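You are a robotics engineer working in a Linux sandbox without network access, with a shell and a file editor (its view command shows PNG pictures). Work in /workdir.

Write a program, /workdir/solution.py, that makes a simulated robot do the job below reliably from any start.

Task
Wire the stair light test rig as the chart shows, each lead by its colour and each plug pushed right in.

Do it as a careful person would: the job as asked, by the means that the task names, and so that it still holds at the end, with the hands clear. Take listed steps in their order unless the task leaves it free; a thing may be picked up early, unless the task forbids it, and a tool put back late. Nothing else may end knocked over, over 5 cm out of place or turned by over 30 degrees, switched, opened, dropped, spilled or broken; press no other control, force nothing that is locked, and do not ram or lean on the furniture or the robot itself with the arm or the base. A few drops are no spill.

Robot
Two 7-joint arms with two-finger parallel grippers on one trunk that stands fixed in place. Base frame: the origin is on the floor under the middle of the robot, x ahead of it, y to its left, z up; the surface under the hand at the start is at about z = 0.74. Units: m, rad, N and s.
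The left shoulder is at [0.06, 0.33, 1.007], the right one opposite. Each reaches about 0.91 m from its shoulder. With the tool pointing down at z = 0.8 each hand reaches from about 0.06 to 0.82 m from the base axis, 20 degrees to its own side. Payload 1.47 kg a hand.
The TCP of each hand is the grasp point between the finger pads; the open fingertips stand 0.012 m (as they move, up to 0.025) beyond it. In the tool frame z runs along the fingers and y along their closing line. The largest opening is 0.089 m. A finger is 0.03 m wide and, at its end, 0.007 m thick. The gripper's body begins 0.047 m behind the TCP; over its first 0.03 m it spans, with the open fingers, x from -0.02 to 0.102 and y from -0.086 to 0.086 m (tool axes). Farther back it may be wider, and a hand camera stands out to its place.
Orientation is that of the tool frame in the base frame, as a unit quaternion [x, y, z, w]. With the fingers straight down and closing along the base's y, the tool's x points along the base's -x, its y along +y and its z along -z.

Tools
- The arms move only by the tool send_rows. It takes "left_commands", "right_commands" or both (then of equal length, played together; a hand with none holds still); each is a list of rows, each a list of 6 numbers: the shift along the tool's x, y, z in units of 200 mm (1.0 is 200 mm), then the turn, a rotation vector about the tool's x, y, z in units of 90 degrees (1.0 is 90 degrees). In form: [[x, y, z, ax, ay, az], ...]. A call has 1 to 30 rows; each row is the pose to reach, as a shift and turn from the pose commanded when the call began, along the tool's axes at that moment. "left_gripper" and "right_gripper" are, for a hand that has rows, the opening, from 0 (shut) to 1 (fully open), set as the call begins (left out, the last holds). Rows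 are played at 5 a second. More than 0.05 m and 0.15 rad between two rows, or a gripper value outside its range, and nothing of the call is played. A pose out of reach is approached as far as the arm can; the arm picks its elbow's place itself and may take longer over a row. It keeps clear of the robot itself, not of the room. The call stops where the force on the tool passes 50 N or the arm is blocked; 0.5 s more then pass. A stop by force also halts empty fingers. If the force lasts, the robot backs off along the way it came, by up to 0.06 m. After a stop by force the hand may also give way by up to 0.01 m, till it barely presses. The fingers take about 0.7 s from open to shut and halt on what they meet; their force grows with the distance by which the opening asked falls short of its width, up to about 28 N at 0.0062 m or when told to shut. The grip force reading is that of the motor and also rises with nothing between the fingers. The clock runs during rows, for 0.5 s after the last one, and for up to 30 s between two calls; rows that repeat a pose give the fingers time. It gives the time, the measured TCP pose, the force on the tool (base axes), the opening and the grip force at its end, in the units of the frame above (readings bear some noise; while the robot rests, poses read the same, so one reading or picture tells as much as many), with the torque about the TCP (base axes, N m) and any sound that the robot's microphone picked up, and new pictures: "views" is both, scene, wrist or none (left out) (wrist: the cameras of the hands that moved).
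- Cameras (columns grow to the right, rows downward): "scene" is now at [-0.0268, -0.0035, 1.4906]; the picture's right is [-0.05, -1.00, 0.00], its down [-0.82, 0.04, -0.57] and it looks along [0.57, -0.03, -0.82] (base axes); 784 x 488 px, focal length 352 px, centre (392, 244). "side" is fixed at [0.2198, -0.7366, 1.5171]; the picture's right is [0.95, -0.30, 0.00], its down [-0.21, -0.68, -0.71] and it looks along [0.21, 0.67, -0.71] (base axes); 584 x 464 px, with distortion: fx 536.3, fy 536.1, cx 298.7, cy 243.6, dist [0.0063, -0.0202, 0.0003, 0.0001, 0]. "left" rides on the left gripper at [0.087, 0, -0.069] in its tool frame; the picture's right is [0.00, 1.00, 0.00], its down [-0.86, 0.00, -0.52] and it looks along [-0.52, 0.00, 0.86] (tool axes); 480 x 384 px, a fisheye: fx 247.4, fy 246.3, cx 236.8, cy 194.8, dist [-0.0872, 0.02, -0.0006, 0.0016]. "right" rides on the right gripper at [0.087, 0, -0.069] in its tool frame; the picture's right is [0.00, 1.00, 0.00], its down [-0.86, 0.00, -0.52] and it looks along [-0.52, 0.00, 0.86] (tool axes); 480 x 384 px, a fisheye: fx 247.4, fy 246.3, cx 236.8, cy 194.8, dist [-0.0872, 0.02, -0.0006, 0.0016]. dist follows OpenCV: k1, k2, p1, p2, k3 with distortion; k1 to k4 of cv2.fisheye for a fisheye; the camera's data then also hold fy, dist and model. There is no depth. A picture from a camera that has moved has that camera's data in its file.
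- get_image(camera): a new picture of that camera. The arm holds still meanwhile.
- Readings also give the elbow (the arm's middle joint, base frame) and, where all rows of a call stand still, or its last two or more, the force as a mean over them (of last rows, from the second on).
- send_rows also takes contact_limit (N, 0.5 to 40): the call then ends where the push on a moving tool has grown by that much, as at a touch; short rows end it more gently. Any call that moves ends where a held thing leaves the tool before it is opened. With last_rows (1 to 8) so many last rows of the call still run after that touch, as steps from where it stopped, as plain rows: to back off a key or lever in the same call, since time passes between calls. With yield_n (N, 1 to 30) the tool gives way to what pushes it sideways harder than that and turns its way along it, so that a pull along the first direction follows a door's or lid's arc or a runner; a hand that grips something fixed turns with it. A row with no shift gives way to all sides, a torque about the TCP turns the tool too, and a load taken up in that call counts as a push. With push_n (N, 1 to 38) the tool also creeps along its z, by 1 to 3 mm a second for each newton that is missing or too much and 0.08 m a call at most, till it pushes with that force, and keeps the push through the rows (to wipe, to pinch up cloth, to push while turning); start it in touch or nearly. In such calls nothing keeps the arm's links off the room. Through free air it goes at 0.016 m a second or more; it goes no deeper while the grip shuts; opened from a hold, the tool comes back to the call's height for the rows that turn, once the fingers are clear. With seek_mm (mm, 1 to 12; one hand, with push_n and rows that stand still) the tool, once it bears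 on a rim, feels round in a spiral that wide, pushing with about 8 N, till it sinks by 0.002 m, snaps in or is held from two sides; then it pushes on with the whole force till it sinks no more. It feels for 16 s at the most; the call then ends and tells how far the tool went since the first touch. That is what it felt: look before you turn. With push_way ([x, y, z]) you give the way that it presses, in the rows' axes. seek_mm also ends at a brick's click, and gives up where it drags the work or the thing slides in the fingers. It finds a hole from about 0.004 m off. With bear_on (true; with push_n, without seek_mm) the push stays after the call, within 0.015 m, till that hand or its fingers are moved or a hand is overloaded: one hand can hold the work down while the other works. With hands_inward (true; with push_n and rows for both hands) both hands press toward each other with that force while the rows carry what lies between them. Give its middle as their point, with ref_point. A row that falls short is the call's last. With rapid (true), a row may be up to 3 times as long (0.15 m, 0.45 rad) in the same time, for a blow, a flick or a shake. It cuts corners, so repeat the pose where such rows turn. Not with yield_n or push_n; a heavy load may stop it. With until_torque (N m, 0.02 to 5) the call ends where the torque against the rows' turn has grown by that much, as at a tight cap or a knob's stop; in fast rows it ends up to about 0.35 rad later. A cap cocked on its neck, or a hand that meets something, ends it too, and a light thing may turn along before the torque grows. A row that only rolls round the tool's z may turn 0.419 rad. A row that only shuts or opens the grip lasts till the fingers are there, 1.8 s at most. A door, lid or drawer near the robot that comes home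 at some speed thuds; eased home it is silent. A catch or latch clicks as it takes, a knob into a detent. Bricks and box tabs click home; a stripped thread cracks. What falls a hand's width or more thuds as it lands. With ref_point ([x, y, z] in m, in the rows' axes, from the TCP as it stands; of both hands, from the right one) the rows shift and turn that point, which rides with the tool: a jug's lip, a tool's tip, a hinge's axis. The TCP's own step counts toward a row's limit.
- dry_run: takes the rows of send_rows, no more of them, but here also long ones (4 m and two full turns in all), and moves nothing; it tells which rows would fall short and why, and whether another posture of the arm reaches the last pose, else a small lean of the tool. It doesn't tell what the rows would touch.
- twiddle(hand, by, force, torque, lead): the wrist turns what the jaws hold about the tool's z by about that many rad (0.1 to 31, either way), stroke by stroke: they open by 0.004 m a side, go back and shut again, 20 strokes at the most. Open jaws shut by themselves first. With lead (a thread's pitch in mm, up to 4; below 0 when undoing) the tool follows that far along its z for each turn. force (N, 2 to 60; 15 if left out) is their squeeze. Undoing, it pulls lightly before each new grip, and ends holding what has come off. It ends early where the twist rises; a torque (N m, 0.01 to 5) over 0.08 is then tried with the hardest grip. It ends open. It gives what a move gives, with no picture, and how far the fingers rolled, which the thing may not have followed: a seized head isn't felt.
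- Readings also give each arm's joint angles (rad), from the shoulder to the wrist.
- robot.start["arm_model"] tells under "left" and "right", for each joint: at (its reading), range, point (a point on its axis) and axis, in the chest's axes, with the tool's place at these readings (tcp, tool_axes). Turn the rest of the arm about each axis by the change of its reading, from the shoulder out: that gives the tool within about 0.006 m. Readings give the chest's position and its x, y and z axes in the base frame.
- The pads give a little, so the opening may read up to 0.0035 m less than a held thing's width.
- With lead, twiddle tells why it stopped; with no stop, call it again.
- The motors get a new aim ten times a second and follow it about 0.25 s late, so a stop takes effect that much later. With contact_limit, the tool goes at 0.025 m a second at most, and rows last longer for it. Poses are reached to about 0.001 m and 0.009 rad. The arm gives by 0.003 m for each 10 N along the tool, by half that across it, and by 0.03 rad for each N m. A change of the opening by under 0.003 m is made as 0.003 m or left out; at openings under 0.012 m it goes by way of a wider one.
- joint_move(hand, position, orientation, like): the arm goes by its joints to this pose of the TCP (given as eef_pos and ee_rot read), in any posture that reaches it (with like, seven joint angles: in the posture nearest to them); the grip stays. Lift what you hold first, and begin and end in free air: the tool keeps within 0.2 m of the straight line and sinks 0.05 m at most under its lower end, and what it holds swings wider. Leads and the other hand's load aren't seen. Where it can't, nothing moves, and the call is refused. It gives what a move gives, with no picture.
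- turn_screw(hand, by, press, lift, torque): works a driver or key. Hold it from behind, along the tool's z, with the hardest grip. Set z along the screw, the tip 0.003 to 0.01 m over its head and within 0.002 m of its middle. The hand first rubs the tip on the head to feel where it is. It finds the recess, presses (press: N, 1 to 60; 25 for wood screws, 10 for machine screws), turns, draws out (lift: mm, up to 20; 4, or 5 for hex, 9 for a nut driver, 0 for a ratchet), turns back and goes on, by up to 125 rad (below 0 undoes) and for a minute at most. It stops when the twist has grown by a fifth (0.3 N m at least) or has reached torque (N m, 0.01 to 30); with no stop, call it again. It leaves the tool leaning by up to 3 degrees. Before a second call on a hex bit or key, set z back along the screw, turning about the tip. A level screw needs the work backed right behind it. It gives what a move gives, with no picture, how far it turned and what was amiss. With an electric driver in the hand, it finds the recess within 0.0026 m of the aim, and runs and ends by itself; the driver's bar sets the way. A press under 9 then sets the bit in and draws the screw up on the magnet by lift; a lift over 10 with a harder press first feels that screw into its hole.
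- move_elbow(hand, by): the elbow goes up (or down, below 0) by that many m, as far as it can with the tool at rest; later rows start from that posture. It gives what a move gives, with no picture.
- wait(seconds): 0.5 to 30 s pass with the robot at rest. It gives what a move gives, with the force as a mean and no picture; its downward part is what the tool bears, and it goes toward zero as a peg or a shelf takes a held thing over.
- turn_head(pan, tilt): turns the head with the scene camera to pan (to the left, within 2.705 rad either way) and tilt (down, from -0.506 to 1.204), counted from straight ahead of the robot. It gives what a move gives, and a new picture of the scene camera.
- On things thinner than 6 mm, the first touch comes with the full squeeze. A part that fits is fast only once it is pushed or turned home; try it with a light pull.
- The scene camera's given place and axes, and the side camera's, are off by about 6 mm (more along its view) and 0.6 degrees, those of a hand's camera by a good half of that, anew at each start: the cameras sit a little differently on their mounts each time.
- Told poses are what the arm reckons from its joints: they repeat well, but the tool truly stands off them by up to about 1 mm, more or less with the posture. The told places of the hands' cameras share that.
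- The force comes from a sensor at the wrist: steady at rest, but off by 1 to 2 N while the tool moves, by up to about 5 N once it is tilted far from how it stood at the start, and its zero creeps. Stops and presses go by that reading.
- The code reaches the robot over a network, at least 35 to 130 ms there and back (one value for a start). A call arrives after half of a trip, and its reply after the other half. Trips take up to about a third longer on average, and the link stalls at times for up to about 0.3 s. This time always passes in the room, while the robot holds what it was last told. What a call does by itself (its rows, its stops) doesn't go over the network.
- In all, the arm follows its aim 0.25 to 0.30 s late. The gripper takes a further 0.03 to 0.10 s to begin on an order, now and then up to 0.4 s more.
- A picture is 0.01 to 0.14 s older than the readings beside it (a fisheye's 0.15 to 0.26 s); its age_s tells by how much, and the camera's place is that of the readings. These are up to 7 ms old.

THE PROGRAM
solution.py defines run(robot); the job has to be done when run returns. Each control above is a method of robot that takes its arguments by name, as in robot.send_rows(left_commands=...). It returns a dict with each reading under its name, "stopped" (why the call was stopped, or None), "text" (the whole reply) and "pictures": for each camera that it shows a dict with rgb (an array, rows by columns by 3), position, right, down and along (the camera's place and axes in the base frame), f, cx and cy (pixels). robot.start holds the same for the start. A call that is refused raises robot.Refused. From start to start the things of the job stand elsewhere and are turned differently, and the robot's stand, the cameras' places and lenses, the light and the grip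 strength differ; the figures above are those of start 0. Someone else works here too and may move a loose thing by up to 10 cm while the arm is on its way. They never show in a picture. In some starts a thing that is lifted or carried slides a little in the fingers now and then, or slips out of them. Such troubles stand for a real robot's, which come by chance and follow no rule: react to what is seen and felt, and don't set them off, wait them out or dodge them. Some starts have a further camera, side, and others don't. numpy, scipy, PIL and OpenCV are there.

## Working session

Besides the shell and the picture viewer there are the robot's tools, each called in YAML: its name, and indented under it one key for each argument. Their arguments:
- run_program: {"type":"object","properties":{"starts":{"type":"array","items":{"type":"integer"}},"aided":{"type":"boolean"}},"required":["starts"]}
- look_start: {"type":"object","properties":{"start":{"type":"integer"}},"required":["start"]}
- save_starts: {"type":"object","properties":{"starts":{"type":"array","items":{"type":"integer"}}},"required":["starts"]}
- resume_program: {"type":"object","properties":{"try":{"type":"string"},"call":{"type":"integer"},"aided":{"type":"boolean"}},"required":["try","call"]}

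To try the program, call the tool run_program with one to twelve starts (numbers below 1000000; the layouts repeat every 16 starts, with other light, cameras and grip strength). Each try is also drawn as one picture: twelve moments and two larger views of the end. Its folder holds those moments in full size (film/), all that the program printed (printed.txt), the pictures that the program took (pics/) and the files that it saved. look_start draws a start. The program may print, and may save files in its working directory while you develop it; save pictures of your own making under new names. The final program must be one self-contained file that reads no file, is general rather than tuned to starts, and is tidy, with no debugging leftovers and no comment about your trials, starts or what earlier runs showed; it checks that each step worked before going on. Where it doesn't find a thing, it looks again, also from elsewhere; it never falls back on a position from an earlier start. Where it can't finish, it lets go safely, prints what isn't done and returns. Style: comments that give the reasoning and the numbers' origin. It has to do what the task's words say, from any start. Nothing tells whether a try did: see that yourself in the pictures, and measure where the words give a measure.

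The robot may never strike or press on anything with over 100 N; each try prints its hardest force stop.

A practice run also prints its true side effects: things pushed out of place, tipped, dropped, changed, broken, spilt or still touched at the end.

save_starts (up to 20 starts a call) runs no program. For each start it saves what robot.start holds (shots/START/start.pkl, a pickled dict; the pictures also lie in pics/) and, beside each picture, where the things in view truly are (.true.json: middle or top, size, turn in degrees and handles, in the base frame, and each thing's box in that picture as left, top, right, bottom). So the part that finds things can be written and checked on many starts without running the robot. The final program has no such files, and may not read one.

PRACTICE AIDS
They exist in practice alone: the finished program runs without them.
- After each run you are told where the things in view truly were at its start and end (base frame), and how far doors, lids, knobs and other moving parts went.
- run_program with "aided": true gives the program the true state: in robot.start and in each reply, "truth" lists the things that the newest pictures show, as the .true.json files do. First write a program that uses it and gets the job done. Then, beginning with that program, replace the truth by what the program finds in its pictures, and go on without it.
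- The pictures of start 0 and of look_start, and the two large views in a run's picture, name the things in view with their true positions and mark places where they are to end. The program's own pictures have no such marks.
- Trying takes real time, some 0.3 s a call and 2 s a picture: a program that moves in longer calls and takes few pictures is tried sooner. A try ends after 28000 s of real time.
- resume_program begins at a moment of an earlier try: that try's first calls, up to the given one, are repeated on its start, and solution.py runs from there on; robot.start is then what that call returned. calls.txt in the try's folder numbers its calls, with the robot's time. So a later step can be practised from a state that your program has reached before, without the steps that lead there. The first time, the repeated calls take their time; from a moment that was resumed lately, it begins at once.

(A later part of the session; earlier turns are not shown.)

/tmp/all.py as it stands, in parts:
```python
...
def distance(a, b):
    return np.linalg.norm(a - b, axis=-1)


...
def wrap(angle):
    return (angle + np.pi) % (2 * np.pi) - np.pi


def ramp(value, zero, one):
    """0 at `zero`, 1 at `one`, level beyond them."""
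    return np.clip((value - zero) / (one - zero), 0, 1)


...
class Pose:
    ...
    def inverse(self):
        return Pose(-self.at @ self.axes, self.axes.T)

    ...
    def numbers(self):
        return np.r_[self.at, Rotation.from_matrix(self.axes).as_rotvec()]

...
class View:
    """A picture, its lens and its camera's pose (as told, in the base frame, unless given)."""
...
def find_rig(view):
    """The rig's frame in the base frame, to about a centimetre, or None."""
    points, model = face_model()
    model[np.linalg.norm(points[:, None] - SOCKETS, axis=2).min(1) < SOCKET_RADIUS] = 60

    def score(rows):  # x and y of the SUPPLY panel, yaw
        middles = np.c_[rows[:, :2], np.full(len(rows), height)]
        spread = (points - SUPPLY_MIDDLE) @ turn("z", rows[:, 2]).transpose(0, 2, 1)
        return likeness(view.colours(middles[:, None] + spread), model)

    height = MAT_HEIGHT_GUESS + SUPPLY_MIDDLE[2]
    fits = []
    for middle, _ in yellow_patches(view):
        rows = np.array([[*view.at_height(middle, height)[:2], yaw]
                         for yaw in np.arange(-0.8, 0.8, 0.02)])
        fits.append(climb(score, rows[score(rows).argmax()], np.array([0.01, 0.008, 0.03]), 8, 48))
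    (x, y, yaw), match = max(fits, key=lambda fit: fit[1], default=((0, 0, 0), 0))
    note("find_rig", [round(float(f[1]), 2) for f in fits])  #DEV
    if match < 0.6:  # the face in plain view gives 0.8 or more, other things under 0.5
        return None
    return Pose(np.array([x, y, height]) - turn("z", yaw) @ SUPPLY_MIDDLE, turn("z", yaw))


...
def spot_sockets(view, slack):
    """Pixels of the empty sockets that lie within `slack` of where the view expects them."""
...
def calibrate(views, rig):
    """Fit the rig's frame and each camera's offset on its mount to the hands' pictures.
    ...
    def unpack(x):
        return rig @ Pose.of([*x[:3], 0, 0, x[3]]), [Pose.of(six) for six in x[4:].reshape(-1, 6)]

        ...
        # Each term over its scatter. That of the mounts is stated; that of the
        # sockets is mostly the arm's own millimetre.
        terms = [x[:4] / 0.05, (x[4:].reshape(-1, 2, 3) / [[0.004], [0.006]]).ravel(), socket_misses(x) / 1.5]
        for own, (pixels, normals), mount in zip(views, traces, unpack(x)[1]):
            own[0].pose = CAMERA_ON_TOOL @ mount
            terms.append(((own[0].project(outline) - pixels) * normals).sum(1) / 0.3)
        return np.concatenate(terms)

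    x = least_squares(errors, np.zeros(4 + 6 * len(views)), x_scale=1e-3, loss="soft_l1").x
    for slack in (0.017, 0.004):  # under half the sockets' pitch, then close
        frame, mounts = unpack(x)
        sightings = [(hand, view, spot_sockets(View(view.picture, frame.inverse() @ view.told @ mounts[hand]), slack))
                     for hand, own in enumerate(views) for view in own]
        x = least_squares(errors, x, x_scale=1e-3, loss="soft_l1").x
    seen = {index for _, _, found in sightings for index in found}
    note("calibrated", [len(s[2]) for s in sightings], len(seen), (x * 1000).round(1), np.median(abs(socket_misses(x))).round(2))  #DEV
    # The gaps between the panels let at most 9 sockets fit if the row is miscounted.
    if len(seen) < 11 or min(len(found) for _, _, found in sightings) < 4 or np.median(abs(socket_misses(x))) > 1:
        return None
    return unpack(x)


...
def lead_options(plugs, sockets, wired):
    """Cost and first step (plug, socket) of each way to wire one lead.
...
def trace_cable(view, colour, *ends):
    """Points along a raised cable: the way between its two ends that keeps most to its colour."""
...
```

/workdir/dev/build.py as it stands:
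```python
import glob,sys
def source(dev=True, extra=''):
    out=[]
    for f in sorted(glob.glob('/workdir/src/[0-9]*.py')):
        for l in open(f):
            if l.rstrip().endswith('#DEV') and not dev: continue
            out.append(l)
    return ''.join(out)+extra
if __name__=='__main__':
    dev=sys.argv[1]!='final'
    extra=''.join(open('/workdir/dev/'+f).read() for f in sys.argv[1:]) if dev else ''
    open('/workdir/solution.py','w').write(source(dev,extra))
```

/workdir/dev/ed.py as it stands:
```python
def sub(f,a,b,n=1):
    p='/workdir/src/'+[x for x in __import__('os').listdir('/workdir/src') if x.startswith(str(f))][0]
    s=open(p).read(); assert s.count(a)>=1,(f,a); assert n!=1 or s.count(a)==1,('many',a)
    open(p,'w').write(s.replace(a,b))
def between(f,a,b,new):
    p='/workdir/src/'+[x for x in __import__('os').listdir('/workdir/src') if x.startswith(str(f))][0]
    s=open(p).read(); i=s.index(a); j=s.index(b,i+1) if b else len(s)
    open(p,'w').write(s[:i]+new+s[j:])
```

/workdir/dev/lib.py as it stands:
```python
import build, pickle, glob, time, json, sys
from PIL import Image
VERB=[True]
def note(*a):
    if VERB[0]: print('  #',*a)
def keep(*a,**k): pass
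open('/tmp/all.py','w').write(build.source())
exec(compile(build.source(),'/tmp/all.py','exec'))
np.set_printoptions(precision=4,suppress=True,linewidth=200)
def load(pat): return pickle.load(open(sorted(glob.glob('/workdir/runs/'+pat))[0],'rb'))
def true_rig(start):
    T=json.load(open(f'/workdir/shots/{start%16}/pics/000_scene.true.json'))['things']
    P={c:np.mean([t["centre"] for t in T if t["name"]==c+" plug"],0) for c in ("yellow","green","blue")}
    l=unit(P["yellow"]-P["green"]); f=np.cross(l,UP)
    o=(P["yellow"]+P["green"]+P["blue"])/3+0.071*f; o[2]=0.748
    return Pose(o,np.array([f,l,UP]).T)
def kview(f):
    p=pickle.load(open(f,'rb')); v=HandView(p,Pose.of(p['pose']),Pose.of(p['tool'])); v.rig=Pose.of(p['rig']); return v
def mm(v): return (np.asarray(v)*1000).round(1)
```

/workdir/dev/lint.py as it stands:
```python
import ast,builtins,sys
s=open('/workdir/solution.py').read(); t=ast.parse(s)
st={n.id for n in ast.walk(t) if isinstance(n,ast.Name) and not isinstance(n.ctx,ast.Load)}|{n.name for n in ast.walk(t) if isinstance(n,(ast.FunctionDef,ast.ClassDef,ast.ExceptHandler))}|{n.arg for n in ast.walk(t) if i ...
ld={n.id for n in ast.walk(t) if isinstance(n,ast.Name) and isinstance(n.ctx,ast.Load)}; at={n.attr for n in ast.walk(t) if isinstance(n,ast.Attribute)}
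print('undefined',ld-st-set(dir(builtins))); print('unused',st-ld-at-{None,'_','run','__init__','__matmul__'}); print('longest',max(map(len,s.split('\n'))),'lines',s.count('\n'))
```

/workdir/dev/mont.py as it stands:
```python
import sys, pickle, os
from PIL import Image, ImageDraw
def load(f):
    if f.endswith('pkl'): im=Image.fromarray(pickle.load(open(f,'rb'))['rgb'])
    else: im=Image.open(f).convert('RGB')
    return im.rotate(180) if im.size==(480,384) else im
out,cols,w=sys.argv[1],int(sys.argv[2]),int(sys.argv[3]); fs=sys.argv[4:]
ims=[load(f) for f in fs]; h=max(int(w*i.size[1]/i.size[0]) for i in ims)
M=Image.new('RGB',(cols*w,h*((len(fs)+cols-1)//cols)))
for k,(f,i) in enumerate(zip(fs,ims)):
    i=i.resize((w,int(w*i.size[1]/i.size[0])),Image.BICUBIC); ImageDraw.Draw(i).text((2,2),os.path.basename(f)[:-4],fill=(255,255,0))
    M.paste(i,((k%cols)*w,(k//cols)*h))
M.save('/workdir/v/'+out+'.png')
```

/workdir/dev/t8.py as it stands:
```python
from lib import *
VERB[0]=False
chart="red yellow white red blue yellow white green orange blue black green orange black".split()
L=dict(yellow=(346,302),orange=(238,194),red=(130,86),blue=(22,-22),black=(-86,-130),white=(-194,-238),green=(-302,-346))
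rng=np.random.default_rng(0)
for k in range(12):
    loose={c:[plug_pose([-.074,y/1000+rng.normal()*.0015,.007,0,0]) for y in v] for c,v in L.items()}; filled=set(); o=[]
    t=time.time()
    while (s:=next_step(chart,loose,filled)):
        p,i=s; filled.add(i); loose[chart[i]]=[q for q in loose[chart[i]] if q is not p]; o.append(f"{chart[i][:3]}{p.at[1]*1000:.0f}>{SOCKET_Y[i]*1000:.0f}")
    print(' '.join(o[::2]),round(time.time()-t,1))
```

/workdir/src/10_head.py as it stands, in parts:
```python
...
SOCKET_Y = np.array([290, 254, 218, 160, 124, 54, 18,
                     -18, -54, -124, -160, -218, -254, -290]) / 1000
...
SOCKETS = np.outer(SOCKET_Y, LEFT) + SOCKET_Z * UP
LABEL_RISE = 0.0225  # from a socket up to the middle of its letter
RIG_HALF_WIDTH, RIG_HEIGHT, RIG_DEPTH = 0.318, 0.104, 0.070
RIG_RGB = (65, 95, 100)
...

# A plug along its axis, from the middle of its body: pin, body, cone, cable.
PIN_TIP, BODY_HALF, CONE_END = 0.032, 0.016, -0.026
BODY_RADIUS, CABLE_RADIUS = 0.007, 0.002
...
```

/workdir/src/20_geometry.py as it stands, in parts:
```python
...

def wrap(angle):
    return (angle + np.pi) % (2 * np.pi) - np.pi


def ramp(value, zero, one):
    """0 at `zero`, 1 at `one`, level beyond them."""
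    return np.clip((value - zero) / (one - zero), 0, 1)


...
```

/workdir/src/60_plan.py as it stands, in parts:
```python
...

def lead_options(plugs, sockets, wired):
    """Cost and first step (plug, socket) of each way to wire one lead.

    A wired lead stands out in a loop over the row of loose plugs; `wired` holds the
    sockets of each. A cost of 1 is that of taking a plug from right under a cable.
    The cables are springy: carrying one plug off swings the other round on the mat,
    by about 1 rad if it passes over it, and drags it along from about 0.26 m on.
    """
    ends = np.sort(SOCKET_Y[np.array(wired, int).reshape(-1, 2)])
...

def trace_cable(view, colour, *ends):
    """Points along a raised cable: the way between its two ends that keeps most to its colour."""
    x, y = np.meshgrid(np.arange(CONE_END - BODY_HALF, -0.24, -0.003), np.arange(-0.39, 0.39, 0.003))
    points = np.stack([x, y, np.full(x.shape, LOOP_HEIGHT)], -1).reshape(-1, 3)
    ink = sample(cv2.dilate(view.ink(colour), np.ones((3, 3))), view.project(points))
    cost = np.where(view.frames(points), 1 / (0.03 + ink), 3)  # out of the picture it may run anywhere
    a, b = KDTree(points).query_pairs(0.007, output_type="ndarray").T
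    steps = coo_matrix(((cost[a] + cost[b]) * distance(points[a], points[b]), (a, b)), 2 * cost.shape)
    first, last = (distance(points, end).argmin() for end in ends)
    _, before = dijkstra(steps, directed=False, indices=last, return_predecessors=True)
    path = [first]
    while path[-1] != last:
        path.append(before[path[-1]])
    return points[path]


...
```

```bash
cd /workdir/dev; python3 - <<'E'
from ed import *
between(60,"def lead_options(","def trace_cable(",'''def first_move(plugs, sockets):
    """The plug and socket with which to go on with a lead, and whether the lead will curl.

    The left plug goes to the left socket. Best is to carry one plug away from the
    other, but from about 0.26 m on it would drag that one along. Then each plug has
    to pass over the other instead, which twists a curl into the cable.
    """
    if len(plugs) == 1:
        return plugs[0], min(sockets, key=lambda i: distance(SOCKETS[i], plugs[0].at)), False
    plugs = sorted(plugs, key=lambda plug: -plug.at[1])
    gaps = abs(SOCKET_Y[sockets] - [plug.at[1] for plug in plugs[::-1]])
    curls = gaps.max() > 0.26
    first = gaps.argmin() if curls else gaps.argmax()
    return plugs[first], sockets[first], curls


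def next_step(chart, loose, filled):
    """The plug and socket to do next, or None; `loose` lists the plugs of each colour.

    A wired lead stands out in a loop over the row of loose plugs, and any plug under
    it has to be drawn out from there. The leads go in the order that buries plugs least.
    Each is finished before the next is begun, so that the cables don't plait.
    """
    sockets = {colour: [i for i, name in enumerate(chart) if name == colour and i not in filled] for colour in loose}
    moves = {colour: first_move(loose[colour], free) for colour, free in sockets.items() if free and loose[colour]}

    @functools.cache
    def burial(over, under):
        ends = SOCKET_Y[sockets[over]]
        half = 0.41 * np.ptp(ends) + 0.02  # the loop narrows toward the row, and the fingers need room
        depths = np.maximum(half - abs(ends.mean() - [plug.at[1] for plug in loose[under]]), 0)
        # A curl about halves the loop. One deep plug is worse than several shallow ones.
        return ((depths * (0.5 if moves[over][2] else 1)) ** 3).sum()

    order = [colour for colour in moves if len(sockets[colour]) == 1] or min(
        itertools.permutations(moves), key=lambda order: sum(itertools.starmap(burial, itertools.combinations(order, 2))))
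    return moves[order[0]][:2] if order else None


''')
between(20,"def wrap(","def ramp(","")
sub(10,"PIN_TIP, BODY_HALF, CONE_END = 0.032, 0.016, -0.026","BODY_HALF, CONE_END = 0.016, -0.026")
sub(10,"# A plug along its axis, from the middle of its body: pin, body, cone, cable.","# A plug, from the middle of its eight-sided body: a 16 mm pin ahead, a cone and the cable behind.")
sub(10,"RIG_HALF_WIDTH, RIG_HEIGHT, RIG_DEPTH = 0.318, 0.104, 0.070","RIG_HALF_WIDTH, RIG_HEIGHT = 0.318, 0.104")
E
python3 t8.py | sed -E 's/[-0-9]*>/>/g' | sort | uniq -c; python3 build.py log.py; python3 lint.py
```

```text
     10 ora>-54 red>290 yel>254 whi>18 bla>-290 blu>-124 gre>-218 0.0
      2 ora>-54 red>290 yel>254 whi>18 bla>-290 blu>124 gre>-218 0.0
undefined set()
unused set()
longest 304 lines 1222
```

run_program:
  starts: [19,34,57,75]
  aided: true

```text
start 19: the program ran to its end; ended at 110 s after 70 calls; force stops 0; side effects: none; picture: runs/008_start19/film.png
truly, at the start (base frame, m): red lead middle [0.534, 0.133, 0.751]; red plug middle [0.652, 0.155, 0.755], turned 89.0 degrees; red plug middle [0.652, 0.111, 0.755], turned 89.0 degrees; yellow lead middle [0.536, 0.349, 0.751]; yellow plug middle [0.654, 0.371, 0.755], turned 89.0 degrees; yellow plug middle [0.654, 0.327, 0.755], turned 89.0 degrees; white lead middle [0.53, -0.19, 0.751]; white plug middle [0.649, -0.169, 0.755], turned 89.0 degrees; white plug middle [0.649, -0.213, 0.755], turned 89.0 degrees; blue lead middle [0.532, 0.026, 0.751]; blue plug middle [0.651, 0.047, 0.755], turned 89.0 degrees; blue plug middle [0.651, 0.003, 0.755], turned 89.0 degrees; green lead middle [0.529, -0.298, 0.751]; green plug middle [0.648, -0.277, 0.755], turned 89.0 degrees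; green plug middle [0.648, -0.321, 0.755], turned 89.0 degrees; orange lead middle [0.535, 0.241, 0.751]
truly, at the end (base frame, m): red lead middle [0.534, 0.133, 0.751]; red plug middle [0.652, 0.155, 0.755], turned 89.0 degrees; red plug middle [0.652, 0.111, 0.755], turned 89.0 degrees; yellow lead middle [0.536, 0.349, 0.751]; yellow plug middle [0.654, 0.371, 0.755], turned 89.0 degrees; yellow plug middle [0.654, 0.327, 0.755], turned 89.0 degrees; white lead middle [0.53, -0.19, 0.751]; white plug middle [0.649, -0.169, 0.755], turned 89.0 degrees; white plug middle [0.649, -0.213, 0.755], turned 89.0 degrees; blue lead middle [0.532, 0.026, 0.751]; blue plug middle [0.651, 0.047, 0.755], turned 89.0 degrees; blue plug middle [0.651, 0.003, 0.755], turned 89.0 degrees; green lead middle [0.529, -0.298, 0.751]; green plug middle [0.648, -0.277, 0.755], turned 89.0 degrees; green plug middle [0.648, -0.321, 0.755], turned 89.0 degrees; orange lead middle [0.535, 0.241, 0.751]
Looking again: the hands' cameras don't show the sockets where the head camera does.
Looking again: the hands' cameras don't show the sockets where the head camera does.
Looking again: the hands' cameras don't show the sockets where the head camera does.
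Looking again: the hands' cameras don't show the sockets where the head camera does.
Looking again: the hands' cameras don't show the sockets where the head camera does.
Looking again: the hands' cameras don't show the sockets where the head camera does.
home 0

start 34: the program ran to its end; ended at 544 s after 364 calls; force stops 1, the hardest at 50 N; side effects: none; picture: runs/008_start34/film.png
truly, at the start (base frame, m): red lead middle [0.521, -0.011, 0.751]; red plug middle [0.639, 0.011, 0.755], turned 90.0 degrees; red plug middle [0.639, -0.033, 0.755], turned 90.0 degrees; yellow lead middle [0.523, 0.206, 0.751]; yellow plug middle [0.641, 0.227, 0.755], turned 90.0 degrees; yellow plug middle [0.641, 0.183, 0.755], turned 90.0 degrees; white lead middle [0.518, -0.334, 0.751]; white plug middle [0.637, -0.313, 0.755], turned 90.0 degrees; white plug middle [0.637, -0.357, 0.755], turned 90.0 degrees; blue lead middle [0.52, -0.118, 0.751]; blue plug middle [0.639, -0.097, 0.755], turned 90.0 degrees; blue plug middle [0.638, -0.141, 0.755], turned 90.0 degrees; green lead middle [0.518, -0.442, 0.751]; green plug middle [0.636, -0.421, 0.755], turned 90.0 degrees; green plug middle [0.636, -0.465, 0.755], turned 90.0 degrees; orange lead middle [0.522, 0.098, 0.751]
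truly, at the end (base frame, m): red lead middle [0.596, 0.091, 0.765]; red plug middle [0.701, 0.17, 0.79], turned 90.0 degrees; red plug middle [0.7, 0.04, 0.79], turned 90.0 degrees; yellow lead middle [0.582, 0.119, 0.763]; yellow plug middle [0.701, 0.134, 0.79], turned 90.0 degrees; yellow plug middle [0.665, 0.19, 0.756], turned 141.0 degrees; white lead middle [0.573, -0.176, 0.771]; white plug middle [0.637, -0.307, 0.756], turned -135.0 degrees; white plug middle [0.698, -0.102, 0.79], turned 90.0 degrees; blue lead middle [0.52, -0.118, 0.751]; blue plug middle [0.638, -0.097, 0.756], turned 90.0 degrees; blue plug middle [0.638, -0.141, 0.756], turned 90.0 degrees; green lead middle [0.518, -0.442, 0.751]; green plug middle [0.636, -0.421, 0.756], turned 90.0 degrees; green plug middle [0.636, -0.465, 0.756], turned 90.0 degrees; orange lead middle [0.616, -0.27, 0.781]
Looking again: the fingers shut to 0 mm, not on the yellow plug alone.
Looking again: the fingers shut to 26 mm, not on the yellow plug alone.
Looking again: stopped in row 6 (left hand): the force on the tool changed by as much as was asked; the commanded pose now lies on the row's line, as far along as the tool got.
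Looking again: the fingers shut to 0 mm, not on the white plug alone.
Looking again: the white plug is not where it was.
Looking again: the white plug is not where it was.
home 6

start 57: the program ran to its end; ended at 102 s after 70 calls; force stops 0; side effects: none; picture: runs/008_start57/film.png
truly, at the start (base frame, m): red lead middle [0.376, 0.128, 0.751]; red plug middle [0.494, 0.15, 0.755], turned 90.0 degrees; red plug middle [0.494, 0.106, 0.755], turned 90.0 degrees; yellow lead middle [0.376, 0.344, 0.751]; yellow plug middle [0.494, 0.366, 0.755], turned 90.0 degrees; yellow plug middle [0.494, 0.322, 0.755], turned 90.0 degrees; white lead middle [0.375, -0.196, 0.751]; white plug middle [0.494, -0.174, 0.755], turned 90.0 degrees; white plug middle [0.494, -0.218, 0.755], turned 90.0 degrees; blue lead middle [0.375, 0.02, 0.751]; blue plug middle [0.494, 0.042, 0.755], turned 90.0 degrees; blue plug middle [0.494, -0.002, 0.755], turned 90.0 degrees; green lead middle [0.375, -0.304, 0.751]; green plug middle [0.494, -0.282, 0.755], turned 90.0 degrees; green plug middle [0.494, -0.326, 0.755], turned 90.0 degrees; orange lead middle [0.376, 0.236, 0.751]
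truly, at the end (base frame, m): red lead middle [0.376, 0.128, 0.751]; red plug middle [0.494, 0.15, 0.755], turned 90.0 degrees; red plug middle [0.494, 0.106, 0.755], turned 90.0 degrees; yellow lead middle [0.376, 0.344, 0.751]; yellow plug middle [0.494, 0.366, 0.755], turned 90.0 degrees; yellow plug middle [0.494, 0.322, 0.755], turned 90.0 degrees; white lead middle [0.375, -0.196, 0.751]; white plug middle [0.494, -0.174, 0.755], turned 90.0 degrees; white plug middle [0.494, -0.218, 0.755], turned 90.0 degrees; blue lead middle [0.375, 0.02, 0.751]; blue plug middle [0.494, 0.042, 0.755], turned 90.0 degrees; blue plug middle [0.494, -0.002, 0.755], turned 90.0 degrees; green lead middle [0.375, -0.304, 0.751]; green plug middle [0.494, -0.282, 0.755], turned 90.0 degrees; green plug middle [0.494, -0.326, 0.755], turned 90.0 degrees; orange lead middle [0.376, 0.236, 0.751]
  return _methods._mean(a, axis=axis, dtype=dtype,
  ret = ret.dtype.type(ret / rcount)
Looking again: the hands' cameras don't show the sockets where the head camera does.
Looking again: the hands' cameras don't show the sockets where the head camera does.
Looking again: the hands' cameras don't show the sockets where the head camera does.
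Looking again: the hands' cameras don't show the sockets where the head camera does.
Looking again: the hands' cameras don't show the sockets where the head camera does.
Looking again: the hands' cameras don't show the sockets where the head camera does.
home 0

start 75: the program ran to its end; ended at 634 s after 412 calls; force stops 0; side effects: none; picture: runs/008_start75/film.png
truly, at the start (base frame, m): red lead middle [0.526, 0.178, 0.751]; red plug middle [0.644, 0.2, 0.755], turned 90.0 degrees; red plug middle [0.644, 0.156, 0.755], turned 90.0 degrees; yellow lead middle [0.526, 0.394, 0.751]; yellow plug middle [0.644, 0.416, 0.755], turned 90.0 degrees; yellow plug middle [0.644, 0.372, 0.755], turned 90.0 degrees; white lead middle [0.525, -0.146, 0.751]; white plug middle [0.644, -0.124, 0.755], turned 90.0 degrees; white plug middle [0.644, -0.168, 0.755], turned 90.0 degrees; blue lead middle [0.525, 0.07, 0.751]; blue plug middle [0.644, 0.092, 0.755], turned 90.0 degrees; blue plug middle [0.644, 0.048, 0.755], turned 90.0 degrees; green lead middle [0.525, -0.254, 0.751]; green plug middle [0.644, -0.232, 0.755], turned 90.0 degrees; green plug middle [0.644, -0.276, 0.755], turned 90.0 degrees; orange lead middle [0.526, 0.286, 0.751]
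truly, at the end (base frame, m): red lead middle [0.597, 0.282, 0.766]; red plug middle [0.704, 0.36, 0.79], turned 90.0 degrees; red plug middle [0.704, 0.23, 0.79], turned 90.0 degrees; yellow lead middle [0.585, 0.313, 0.764]; yellow plug middle [0.704, 0.324, 0.79], turned 90.0 degrees; yellow plug middle [0.671, 0.382, 0.756], turned 136.0 degrees; white lead middle [0.58, 0.014, 0.77]; white plug middle [0.64, -0.119, 0.756], turned -155.0 degrees; white plug middle [0.704, 0.088, 0.79], turned 90.0 degrees; blue lead middle [0.526, 0.07, 0.751]; blue plug middle [0.644, 0.092, 0.756], turned 90.0 degrees; blue plug middle [0.644, 0.048, 0.756], turned 90.0 degrees; green lead middle [0.525, -0.254, 0.751]; green plug middle [0.644, -0.232, 0.756], turned 90.0 degrees; green plug middle [0.644, -0.276, 0.756], turned 90.0 degrees; orange lead middle [0.625, -0.077, 0.784]
Looking again: stopped in row 2 (left hand): the held thing left the tool; the commanded pose is now the measured one.
Looking again: stopped in row 6 (left hand): the force on the tool changed by as much as was asked; the commanded pose now lies on the row's line, as far along as the tool got.
Looking again: stopped in row 5 (left hand): the force on the tool changed by as much as was asked; the commanded pose now lies on the row's line, as far along as the tool got.
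Looking again: stopped in row 6 (left hand): the force on the tool changed by as much as was asked; the commanded pose now lies on the row's line, as far along as the tool got.
Looking again: the white plug is not where it was.
Looking again: the white plug is not where it was.
home 6
```

```bash
cd /workdir; for s in 19 57; do grep -h "# calibrated\|# find_rig" runs/008_start$s/log.txt | head -6 | sed -E 's/ +/ /g' | cut -c1-220; ls runs/008_start$s/pics | head -14 | tr '\n' ' '; done; cat dev/t1.py; cd runs; python3 ../dev/mont.py a 4 440 $(ls 008_start19/pics/*{left,right}.png | sort | sed -n 3,6p) $(ls 008_start57/pics/*{left,right}.png | sort | sed -n 3,6p)
```

```text
 # find_rig [0.51, 0.82]
 # calibrated [5, 6, 4, 6] 9 [ -2.2 -14.3 -0.4 1. -1. 2.4 4.7 1.7 2.6 5.9 -3.3 0. 3.4 -4.1 4.6 -4.4] 0.33
 # find_rig [0.51, 0.82]
 # calibrated [4, 5, 4, 5] 9 [ -1.7 -13.4 -0. -3.3 -1. 1.5 5.2 -8.1 2.8 5.7 -3.6 -0.1 3.4 -5. 6.1 -5.8] 0.28
 # find_rig [0.51, 0.82]
 # calibrated [5, 5, 5, 5] 9 [ -2.1 -13.7 -0.9 -1.7 -1. 2.1 4.8 -1. 3.2 7. -3.6 0.1 3.5 -3.4 6. -6. ] 0.29
000_left.json 000_left.png 000_right.json 000_right.png 000_scene.json 000_scene.png 000_side.json 000_side.png 007_scene.json 007_scene.png 009_left.json 009_left.png 011_left.json 011_left.png  # find_rig [0.49, 0.78]
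 # calibrated [0, 0, 0, 0] 0 [ 0. 0. 0. 0. 0.5 1.2 -4. 2.5 2.5 1.4 0.3 -0.4 3.3 -6. 6. -5.9] nan
 # find_rig [0.49, 0.78]
 # calibrated [0, 0, 0, 0] 0 [ 0. 0. 0. 0. 1.6 0.8 -4. -1.2 -4.6 3.1 0.8 0.4 2.9 2.1 2.4 -5.4] nan
 # find_rig [0.49, 0.78]
 # calibrated [0, 0, 0, 0] 0 [ 0. 0. 0. 0. 0.9 0.7 -3.7 -1.1 0.5 3.6 0.3 0.1 3. -0.5 5.2 -6.9] nan
000_left.json 000_left.png 000_right.json 000_right.png 000_scene.json 000_scene.png 000_side.json 000_side.png 007_scene.json 007_scene.png 009_left.json 009_left.png 011_left.json 011_left.png from lib import *
cal={};ims=[]
for st in (1,2,3,4,5,6,7,8,11,12,13,15):
    T=true_rig(st); t=time.time(); VERB[0]=False
    rig=find_rig(View(load(f'004_start{st}/s001*')))
    views=[[View(pickle.load(open(f,'rb'))) for f in sorted(glob.glob(f'../runs/004_start{st}/s*{h}_cal.pkl'))[0:4:2]] for h in ('left','right')]
    fr,mounts=calibrate(views,rig)
    cal[st]=(fr.numbers(),[m.numbers() for m in mounts])
    print(st,((T.inverse()@fr).numbers()*1000).round(1)[[0,1,2,5]],round(time.time()-t,2))
    p=load(f'004_start{st}/s014*'); v=View(p); v.pose=fr.inverse()@v.told@mounts[1]
    L=[]; import lib; lib.note=lambda *a:L.append(a)
    c=read_chart(v); print('   ',c and ''.join(x[:3] for x in c),L[0][1],L[1][1].max(),L[1][2])
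    r=L[0][2]; g=np.stack(np.meshgrid([0.],np.arange(.34,-.34,-.001),np.arange(.115,-.02,-.001),indexing='ij'),-1)[0].transpose(1,0,2)
    im=v.colours(v.pose.at+v.rays(r[:2])*np.exp(r[2])+(g-SUPPLY_MIDDLE)@(turn('z',r[3])@turn('y',r[4])@turn('x',r[5])).T).astype(np.uint8).copy()
    for y in SOCKET_Y: cv2.circle(im,(int(round(340-y*1000)),115-42),1,(255,0,255),-1)
    ims.append(im)
Image.fromarray(np.hstack([np.vstack(ims[:6]),np.vstack(ims[6:])])).save('../v/a.png')
pickle.dump(cal,open('cal004b.pkl','wb'))
```

View /workdir/v/a.png

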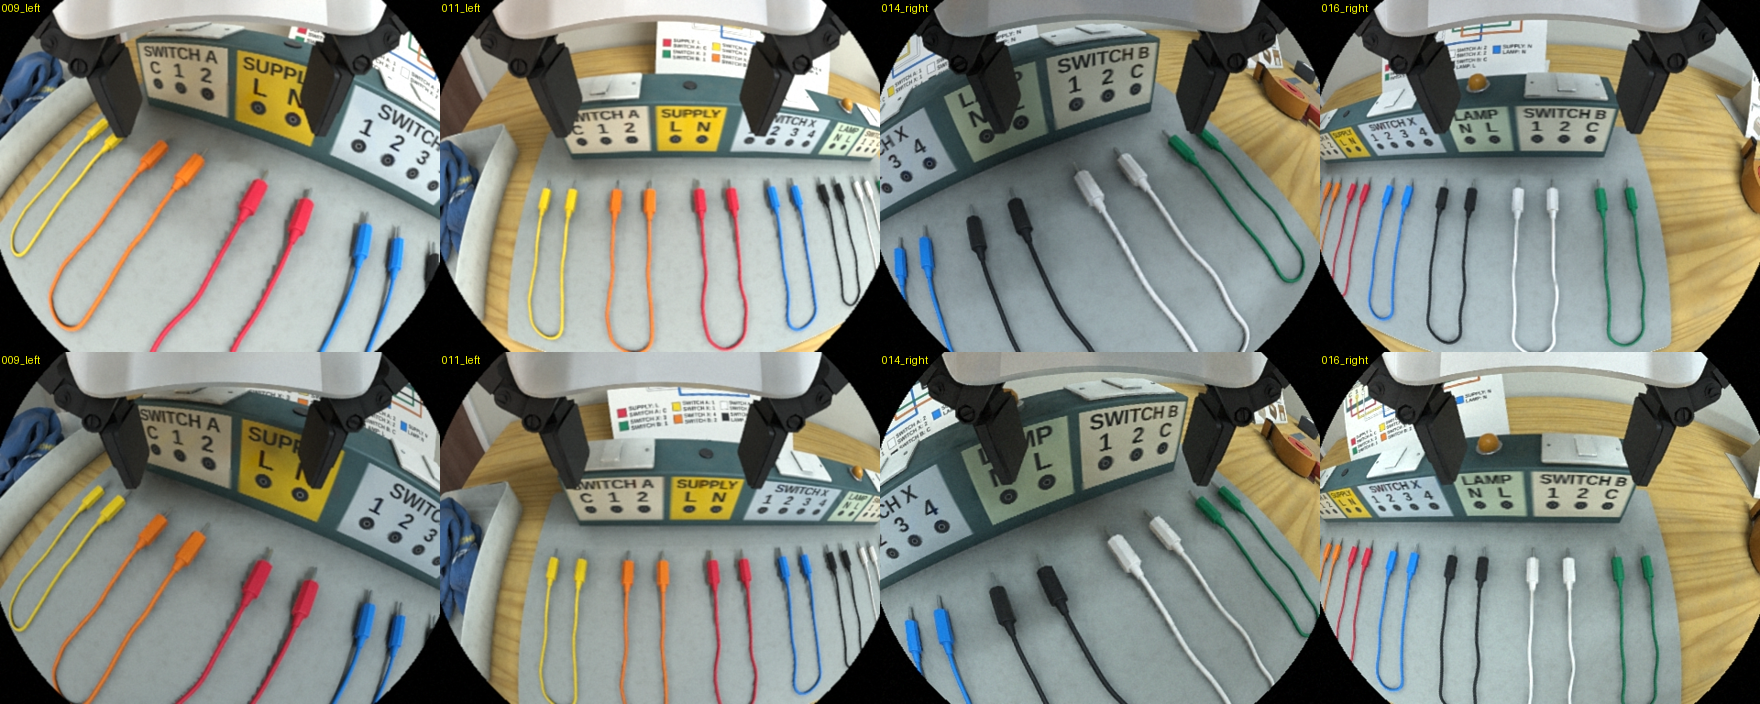

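```bash
cd /workdir/dev; python3 - <<'E'
from ed import *
between(30,"    x = least_squares(errors, np.zeros(4 + 6","    seen = {index",'''    def sight(x, slack):
        frame, mounts = unpack(x)
        return [(hand, view, spot_sockets(View(view.picture, frame.inverse() @ view.told @ mounts[hand]), slack))
                for hand, own in enumerate(views) for view in own]

    x = least_squares(errors, np.zeros(4 + 6 * len(views)), x_scale=1e-3, loss="soft_l1").x
    # The head camera's guess may be off by more than the sockets' pitch: try those around it.
    guesses = [np.r_[shift, x[2:]] for shift in itertools.product(np.arange(-2, 3) * 0.018, repeat=2)]
    x = max(guesses, key=lambda guess: sum(len(found) for _, _, found in sight(guess, 0.015)))
    for slack in (0.015, 0.004):
        sightings = sight(x, slack)
        x = least_squares(errors, x, x_scale=1e-3, loss="soft_l1").x
''')
sub(30,"if match < 0.6:  # the face in plain view gives 0.8 or more, other things under 0.5","if match < 0.62:  # the face in plain view gives about 0.8, its drawing on the chart 0.5")
E
cat >> lib.py <<'E'
def pic(f):
    d=json.load(open(f[:-4]+'.json')); d['rgb']=np.array(Image.open(f).convert('RGB')); return d
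E
cat ../runs/008_start19/pics/009_left.json | tr -d ' \n' | cut -c1-500; echo; cat > t10.py <<'E'
from lib import *
for run in sys.argv[1:]:
    st=int(run.split('start')[1]); T=true_rig(st)
    fs=[f for f in sorted(glob.glob(f'../runs/{run}/pics/*.png')) if '/000' not in f]
    rig=find_rig(View(pic(fs[0]))); t=time.time()
    r=calibrate([[View(pic(f)) for f in fs[1:3]],[View(pic(f)) for f in fs[3:5]]],rig)
    print(st,mm((T.inverse()@rig).numbers())[[0,1,5]],r and mm((T.inverse()@r[0]).numbers())[[0,1,2,5]],round(time.time()-t,1))
E
python3 t10.py 008_start19 008_start57 008_start34 008_start75 | cut -c1-200
```

```text
{"position":[0.542,0.1271,0.9144],"right":[-0.4694,0.883,0.0013],"down":[0.6829,0.3621,0.6345],"along":[0.5597,0.2987,-0.773],"f":247.4,"cx":236.8,"cy":194.8,"fy":246.3,"dist":[-0.0872,0.02,-0.0006,0.0016],"model":"fisheye","age_s":0.244}

  # find_rig [0.51, 0.82]
  # calibrated [8, 8, 5, 9] 14 [-2.3 21.8 -0.4  1.3 -1.1  2.4  4.7  1.8  2.8  5.9 -3.5  0.   3.4 -4.4  5.5 -4.6] 0.31
19 [  2.1 -23.6  -2.3] [-0.1 -1.7 -0.4 -1.1] 1.2
  # find_rig [0.49, 0.78]
  # calibrated [7, 9, 8, 9] 14 [-30.4   6.8  -0.2   8.5   1.    0.4  -3.7  -4.6  -0.7   1.8   0.2   0.2   3.1   0.1   6.7  -6.3] 0.43
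57 [30.7 -6.2 -3.5] [ 0.3  0.7 -0.2  5. ] 1.2
  # find_rig [0.27, 0.82]
  # calibrated [6, 9, 8, 8] 14 [ -2.  -11.9  -0.6 -13.5  -0.7   0.6   2.1  -3.8   3.3   9.9  -2.3   1.3  -0.4  -1.    4.2  -0.4] 0.28
34 [ 2.  11.9 10.4] [ 0.2 -0.  -0.6 -3. ] 1.2
  # find_rig [0.28, 0.84]
  # calibrated [7, 8, 7, 8] 14 [ 3.2  0.1 -0.4  6.   0.2  1.7 -4.9 -1.4 -4.9  2.3 -0.7  0.8  4.4 -7.8  1.1 -0.8] 0.25
75 [-3.5  0.  -8.2] [-0.3  0.1 -0.4 -2.2] 1.2
```

```bash
cd /workdir; dev/L 008_start34 1 '$' 210 | grep -v "rig_shift\|survey\|overview\|park<\|# socket\|find_rig" | awk '/========= yellow/{n++} n>=2' | head -75
```

```text
 # ========= yellow [-75.4 301.8 7. ] 54.0
c192 t=301.9 sight_plug<wire L n=4 at=[-86.6 362.3 115.4] r=[0.003 -0.001 -0.007] F=[-0.9 0.5 -0.8] w=0.0 q=[-0.9 0.8 1.2 2. -1.1 0.9 -2.3] 
 # found [(0.8 ([-71.7 295.1 7.  393.6 0. ]))] [([-12.3 255.9 42.6]) ([-67.9 296.1 8.6])]
c194 t=303.7 sight_plug<wire L n=4 at=[-81.3 289.9 115.4] r=[-0.001 0.001 0.394] F=[-1.0 0.4 -0.2] w=0.0 q=[-0.6 0.7 1.1 1.8 -1. 1. -1.8] 
 # found [(0.59 ([-71.5 294.2 7.  391.5 -0. ])) (0.36 ([-94.8 289.1 7.  433.3 -0. ]))] [([-12.8 253.3 42.6]) ([-68.5 293.4 8.6])]
 # two sides 0.68 [-73.6 293.2 9.1 388.6 5.6]
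 # way in [-4.6 11.1 0. ]
c196 t=305.4 pick<wire L n=1 at=[-86.1 302.2 90.3] r=[-0.003 0.003 0.397] F=[-0.8 0.5 -0.4] w=0.0 q=[-0.6 0.8 1.1 1.9 -1.1 0.9 -1.8] 
c197 t=308.4 pick<wire L n=12 at=[-81.4 289.9 46.6] r=[0.006 -0.001 0.394] F=[-1.1 0.8 -0.3] w=0.0 q=[-0.5 0.8 1. 1.8 -1.2 0.9 -1.7] {cl5} 
c198 t=309.3 pick<wire L n=2 at=[-81.7 290. 45.5] r=[-0.006 -0.005 0.39 ] F=[-1.8 1.0 -0.4] w=27.6 q=[-0.5 0.8 1. 1.8 -1.2 0.9 -1.7] 
 # low 0.78 [ 9.8 4.5 -0. 422.4 0. ]
c200 t=311.2 pick<wire L n=6 at=[-81.8 289.7 30.4] r=[-0.002 0.001 0.391] F=[-1.6 0.6 0.0] w=27.9 q=[-0.5 0.9 1. 1.8 -1.2 0.9 -1.7] {cl8} 
c201 t=312.6 set_opening<pick L n=2 at=[-80.1 288.9 36.5] r=[-0.004 -0.005 0.39 ] F=[-2.1 1.4 8.5] w=0.0 q=[-0.5 0.8 1. 1.8 -1.2 0.9 -1.7] 
 # TROUBLE the fingers shut to 0 mm not on the yellow plug alone
c203 t=314.3 set_opening<let_go L n=2 at=[-80.4 289.2 35.8] r=[-0.004 -0.005 0.39 ] F=[-1.1 1.3 0.0] w=23.6 q=[-0.5 0.8 1. 1.8 -1.2 0.9 -1.7] 
c204 t=315.9 let_go<work L n=5 at=[-85.6 288.4 129.5] r=[-0.002 0.001 0.393] F=[-0.7 0.8 -0.5] w=23.9 q=[-0.6 0.7 1.1 1.8 -1. 1. -1.8] 
c206 t=320.4 set_opening<park R n=2 at=[-203.6 -414.9 281.7] r=[-0. 0.002 -0.384] F=[0.0 0.3 -0.5] w=88.3 q=[-2.1 0.7 2. 2.1 -0.7 1.2 -2.6] 
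 # head says [ 0.7 -1.2 0. 0. 0. 8.2]
 # ========= yellow [-55.3 305.5 7. ] 54.0
c217 t=337.6 sight_plug<wire L n=6 at=[-98.9 348.6 115. ] r=[-0.004 0. 0.603] F=[-0.9 0.5 -0.2] w=0.0 q=[-0.7 0.6 1.1 1.9 -0.9 0.9 -1.7] 
 # found [(0.8 ([-56.1 305.5 7.  743.1 -0. ]))] [([-12.2 253.4 42.6]) ([-54.  305.8 8.6])]
c219 t=339.1 sight_plug<wire L n=3 at=[-69.5 298.4 114.5] r=[0.007 0.004 0.605] F=[-0.9 -0.1 -0.1] w=0.0 q=[-0.5 0.7 1. 1.7 -1. 1. -1.7] 
 # found [(0.84 ([-55.  305.7 7.  718.4 0. ]))] [([-10.7 255.1 42.6]) ([-52.5 307.5 8.6])]
 # two sides 0.78 [-54.3 306.6 6.4 730. -3. ]
 # way in [-2.6 3. 0. ]
c221 t=340.5 pick<wire L n=1 at=[-65.1 301.6 91.6] r=[-0.002 -0.006 0.711] F=[-1.0 0.1 0.2] w=0.0 q=[-0.4 0.7 0.9 1.7 -1. 1. -1.5] 
c222 t=343.2 pick<wire L n=11 at=[-64. 299.1 45.3] r=[-0.001 0.005 0.719] F=[-0.5 0.4 0.0] w=0.0 q=[-0.4 0.8 0.9 1.7 -1.1 1. -1.5] {cl5} 
c223 t=344.2 pick<wire L n=2 at=[-65.7 300.2 44.6] r=[0.004 -0.001 0.722] F=[-7.1 3.4 0.8] w=27.6 q=[-0.4 0.8 0.9 1.7 -1.1 1. -1.5] 
 # low 0.87 [ 4.6 -0.2 0. 136.4 0. ]
c225 t=345.9 pick<wire L n=5 at=[-60.3 296.4 35.9] r=[-0.006 -0.009 0.723] F=[-4.7 2.5 6.5] w=29.5 q=[-0.4 0.8 0.8 1.7 -1.1 0.9 -1.5] {cl8} 
c226 t=347.1 pick<wire L n=3 at=[-62.5 298.2 31.1] r=[-0.005 -0.005 0.717] F=[-2.5 1.6 7.9] w=30.4 q=[-0.4 0.8 0.8 1.7 -1.1 0.9 -1.5] {cl8} 
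c227 t=352.8 set_opening<pick L n=2 at=[-61.8 297.4 31.1] r=[-0.006 0.002 0.708] F=[-2.6 1.3 8.2] w=25.7 q=[-0.4 0.9 0.8 1.7 -1.1 0.9 -1.5] 
 # TROUBLE the fingers shut to 26 mm not on the yellow plug alone
c229 t=355.7 set_opening<let_go L n=2 at=[-64.3 299.8 34. ] r=[-0.004 -0. 0.711] F=[-7.5 4.4 3.6] w=33.5 q=[-0.4 0.8 0.9 1.7 -1.1 0.9 -1.5] 
c230 t=357.5 let_go<work L n=6 at=[-66.8 295. 126.7] r=[-0.002 0.006 0.71 ] F=[-0.8 0.3 0.0] w=33.2 q=[-0.4 0.7 1. 1.7 -0.9 1.1 -1.6] 
c232 t=361.4 set_opening<park R n=2 at=[-201.9 -412.1 283.6] r=[-0.004 0.002 -0.391] F=[-0.3 -0.4 -0.3] w=88.3 q=[-2.2 0.6 2. 2.1 -0.7 1.1 -2.7] 
 # head says [2.3 0.4 0. 0. 0. 6.1]
 # ========= yellow [-50.6 306.7 7. ] 54.0
c244 t=383.8 sight_plug<wire L n=10 at=[-93.6 352.4 115.5] r=[0.002 0.002 0.6 ] F=[-1.0 0.4 -0.3] w=0.0 q=[-0.6 0.5 1. 1.9 -0.9 0.9 -1.8] 
 # found [(0.81 ([-50.6 307.  7.  925.7 0. ])) (0.34 ([-118.2 246.4 7.  3026.1 -0. ]))] [([-11.5 253.4 42.6]) ([-49.3 308.9 8.6])]
c246 t=385.4 sight_plug<wire L n=3 at=[-69.3 301.2 114.6] r=[-0.002 -0.002 0.608] F=[-1.0 0.4 -0.3] w=0.0 q=[-0.4 0.7 0.9 1.8 -0.9 1. -1.7] 
 # found [(0.83 ([-49.6 307.3 7.  897.7 -0. ]))] [([-11.7 253.8 42.6]) ([-49.5 309.3 8.6])]
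 # two sides 0.82 [-49.6 307.5 6.8 890.3 21.7]
 # way in [-3.1 2.5 0. ]
c248 t=387.0 pick<wire L n=1 at=[-61.3 302.6 90.7] r=[0.002 0.003 0.691] F=[-1.0 0.5 -0.2] w=0.0 q=[-0.4 0.7 0.9 1.7 -0.9 1. -1.6] 
c249 t=389.6 pick<wire L n=10 at=[-57.8 300.1 46.3] r=[0.001 0.002 0.698] F=[-1.0 0.4 -0.6] w=0.0 q=[-0.3 0.8 0.8 1.7 -1. 0.9 -1.5] {cl5} 
c250 t=390.5 pick<wire L n=2 at=[-60.3 303.1 44.9] r=[-0.001 -0.004 0.699] F=[-6.8 4.6 1.1] w=27.9 q=[-0.3 0.8 0.8 1.7 -1. 0.9 -1.5] 
 # low 0.76 [ 0.5 1.2 0. 33.6 0. ]
c252 t=392.7 pick<wire L n=6 at=[-55.8 300.5 39.6] r=[-0.007 -0.01 0.699] F=[-4.7 2.5 4.8] w=30.1 q=[-0.3 0.8 0.8 1.7 -1. 0.9 -1.5] {cl8} stopped in row 6 (left hand): the force on the tool changed by as much a
 # TROUBLE stopped in row 6 (left hand): the force on the tool changed by as much as was asked; the commanded pose now lies on the row's line as far along as the tool got
c254 t=394.5 set_opening<let_go L n=2 at=[-58.1 303.5 38.4] r=[-0.003 -0.01 0.701] F=[-8.2 4.6 2.6] w=40.0 q=[-0.3 0.8 0.8 1.7 -1. 0.9 -1.5] 
c255 t=396.8 let_go<work L n=5 at=[-60. 294.9 132.7] r=[0.001 -0.002 0.702] F=[-1.0 0.6 -0.2] w=38.4 q=[-0.4 0.7 0.9 1.7 -0.8 1. -1.6] 
c258 t=405.3 set_opening<park R n=2 at=[-202.8 -413.2 282.1] r=[0.001 -0.004 -0.381] F=[-0.1 -0.3 -0.1] w=88.3 q=[-2.2 0.5 2. 2.1 -0.6 1.1 -2.7] 
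 # head says [1.2 0.3 0. 0. 0. 6.1]
 # ========= white [ -81.8 -238.5 7. ] 18.0
c270 t=426.8 sight_plug<wire R n=7 at=[-93. -298.3 115.1] r=[0. -0.003 -0.006] F=[-0.2 0.2 0.4] w=0.0 q=[-1.2 0.6 1.1 2. -0.8 0.7 -2.7] 
 # found [(0.85 ([ -73.2 -236.7 7.  20.7 0. ])) (0.5 ([ -71.8 -191.  7.  53.8 -0. ]))] [([ -70.1 -193.3 7.6]) ([ -69.8 -237.3 7.6])]
c272 t=428.2 sight_plug<wire R n=3 at=[-84.3 -237.2 115.2] r=[0.002 -0.001 0.021] F=[0.0 -0.1 0.2] w=0.0 q=[-1.1 0.6 1.1 2. -0.8 0.7 -2.6] 
 # found [(0.81 ([ -74.7 -238.5 7.  -14.6 0. ])) (0.65 ([ -73.9 -193.4 7.  24.6 -0. ]))] [([ -71.  -195.4 7.6]) ([ -70.8 -239.4 7.6])]
 # two sides 0.88 [ -71.9 -238.2 4.7 19. 94.9]
 # way in [ -8.4 -27.9 0. ]
c274 t=430.3 pick<wire R n=1 at=[-94.1 -265.1 91.6] r=[0.002 0.003 -0.013] F=[0.0 -0.1 -0.3] w=0.0 q=[-1.1 0.6 1.1 2.1 -0.9 0.7 -2.6] 
c275 t=434.8 pick<wire R n=16 at=[-85.9 -239.9 45.9] r=[0.002 0.003 -0.013] F=[-0.2 0.0 -0.1] w=0.0 q=[-1. 0.7 0.9 2. -1. 0.6 -2.5] {cl5} 
c276 t=435.8 pick<wire R n=2 at=[-85.8 -237.3 45.4] r=[-0.008 -0.003 -0.014] F=[0.0 -0.3 -0.1] w=27.9 q=[-0.9 0.7 0.9 2. -1. 0.6 -2.5] 
 # low 0.69 [ 3.6 -1.2 0. 14.7 -0. ]
c278 t=437.7 pick<wire R n=6 at=[-85.6 -238.2 29.6] r=[0. -0.005 -0.013] F=[0.0 -0.2 0.4] w=27.9 q=[-0.9 0.7 0.9 2. -1. 0.6 -2.5] {cl8} 
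c279 t=438.9 set_opening<pick R n=2 at=[-85.8 -238.1 29.6] r=[0. -0.003 -0.013] F=[-0.3 0.2 0.2] w=13.9 q=[-0.9 0.7 0.9 2. -1. 0.6 -2.5] 
c281 t=441.4 pick<wire R n=2 at=[-94. -266.5 45.8] r=[0.002 0.003 -0.013] F=[-0.1 -0.1 0.3] w=13.9 q=[-1. 0.7 1. 2.1 -1. 0.6 -2.6] {cl6} 
c282 t=457.3 insert<wire R n=11 at=[-53.9 18. 65. ] r=[-0.001 -0.003 -0.005] F=[-0.1 0.2 -0.2] w=13.9 q=[-0.3 0.8 0.9 1.7 -1. 0.8 -2.1] {cl6} 
 # front 0.24 [ 3.4 1. -0. 65.3 -0. ] [([ -68.1 -180.8 8.6]) ([-40.  19.3 42.6])] [-40.8 19.4 42. ]
c284 t=458.7 insert<wire R n=3 at=[-46.6 17.8 65.1] r=[0.003 -0.001 0.001] F=[0.4 -0.2 0.0] w=13.9 q=[-0.3 0.9 0.9 1.7 -1. 0.8 -2.2] {cl6} 
c285 t=461.2 insert<wire R n=14 at=[-35.7 18.3 64.7] r=[0.003 -0.001 0.001] F=[3.1 1.3 -1.3] w=13.9 q=[-0.3 0.9 0.9 1.6 -1. 0.9 -2.2] {cl6} stopped in row 10 (right hand): the force on the tool changed by as mu
c286 t=462.0 push<insert R n=1 at=[-35.7 18.3 64.8] r=[0.001 -0.001 0. ] F=[-0.2 0.3 -0.6] w=13.9 q=[-0.3 0.9 0.9 1.6 -1. 0.9 -2.2] 
c287 t=462.8 push<insert R n=1 at=[-34.8 18.3 64.9] r=[0.001 0.001 0. ] F=[-2.8 -0.2 0.7] w=13.9 q=[-0.3 0.9 0.9 1.6 -1. 0.9 -2.2] 
c288 t=463.5 push<insert R n=1 at=[-32.4 18.4 64.7] r=[0.001 0.003 0. ] F=[-3.5 0.0 0.9] w=13.9 q=[-0.3 0.9 0.9 1.6 -1. 0.9 -2.2] 
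```

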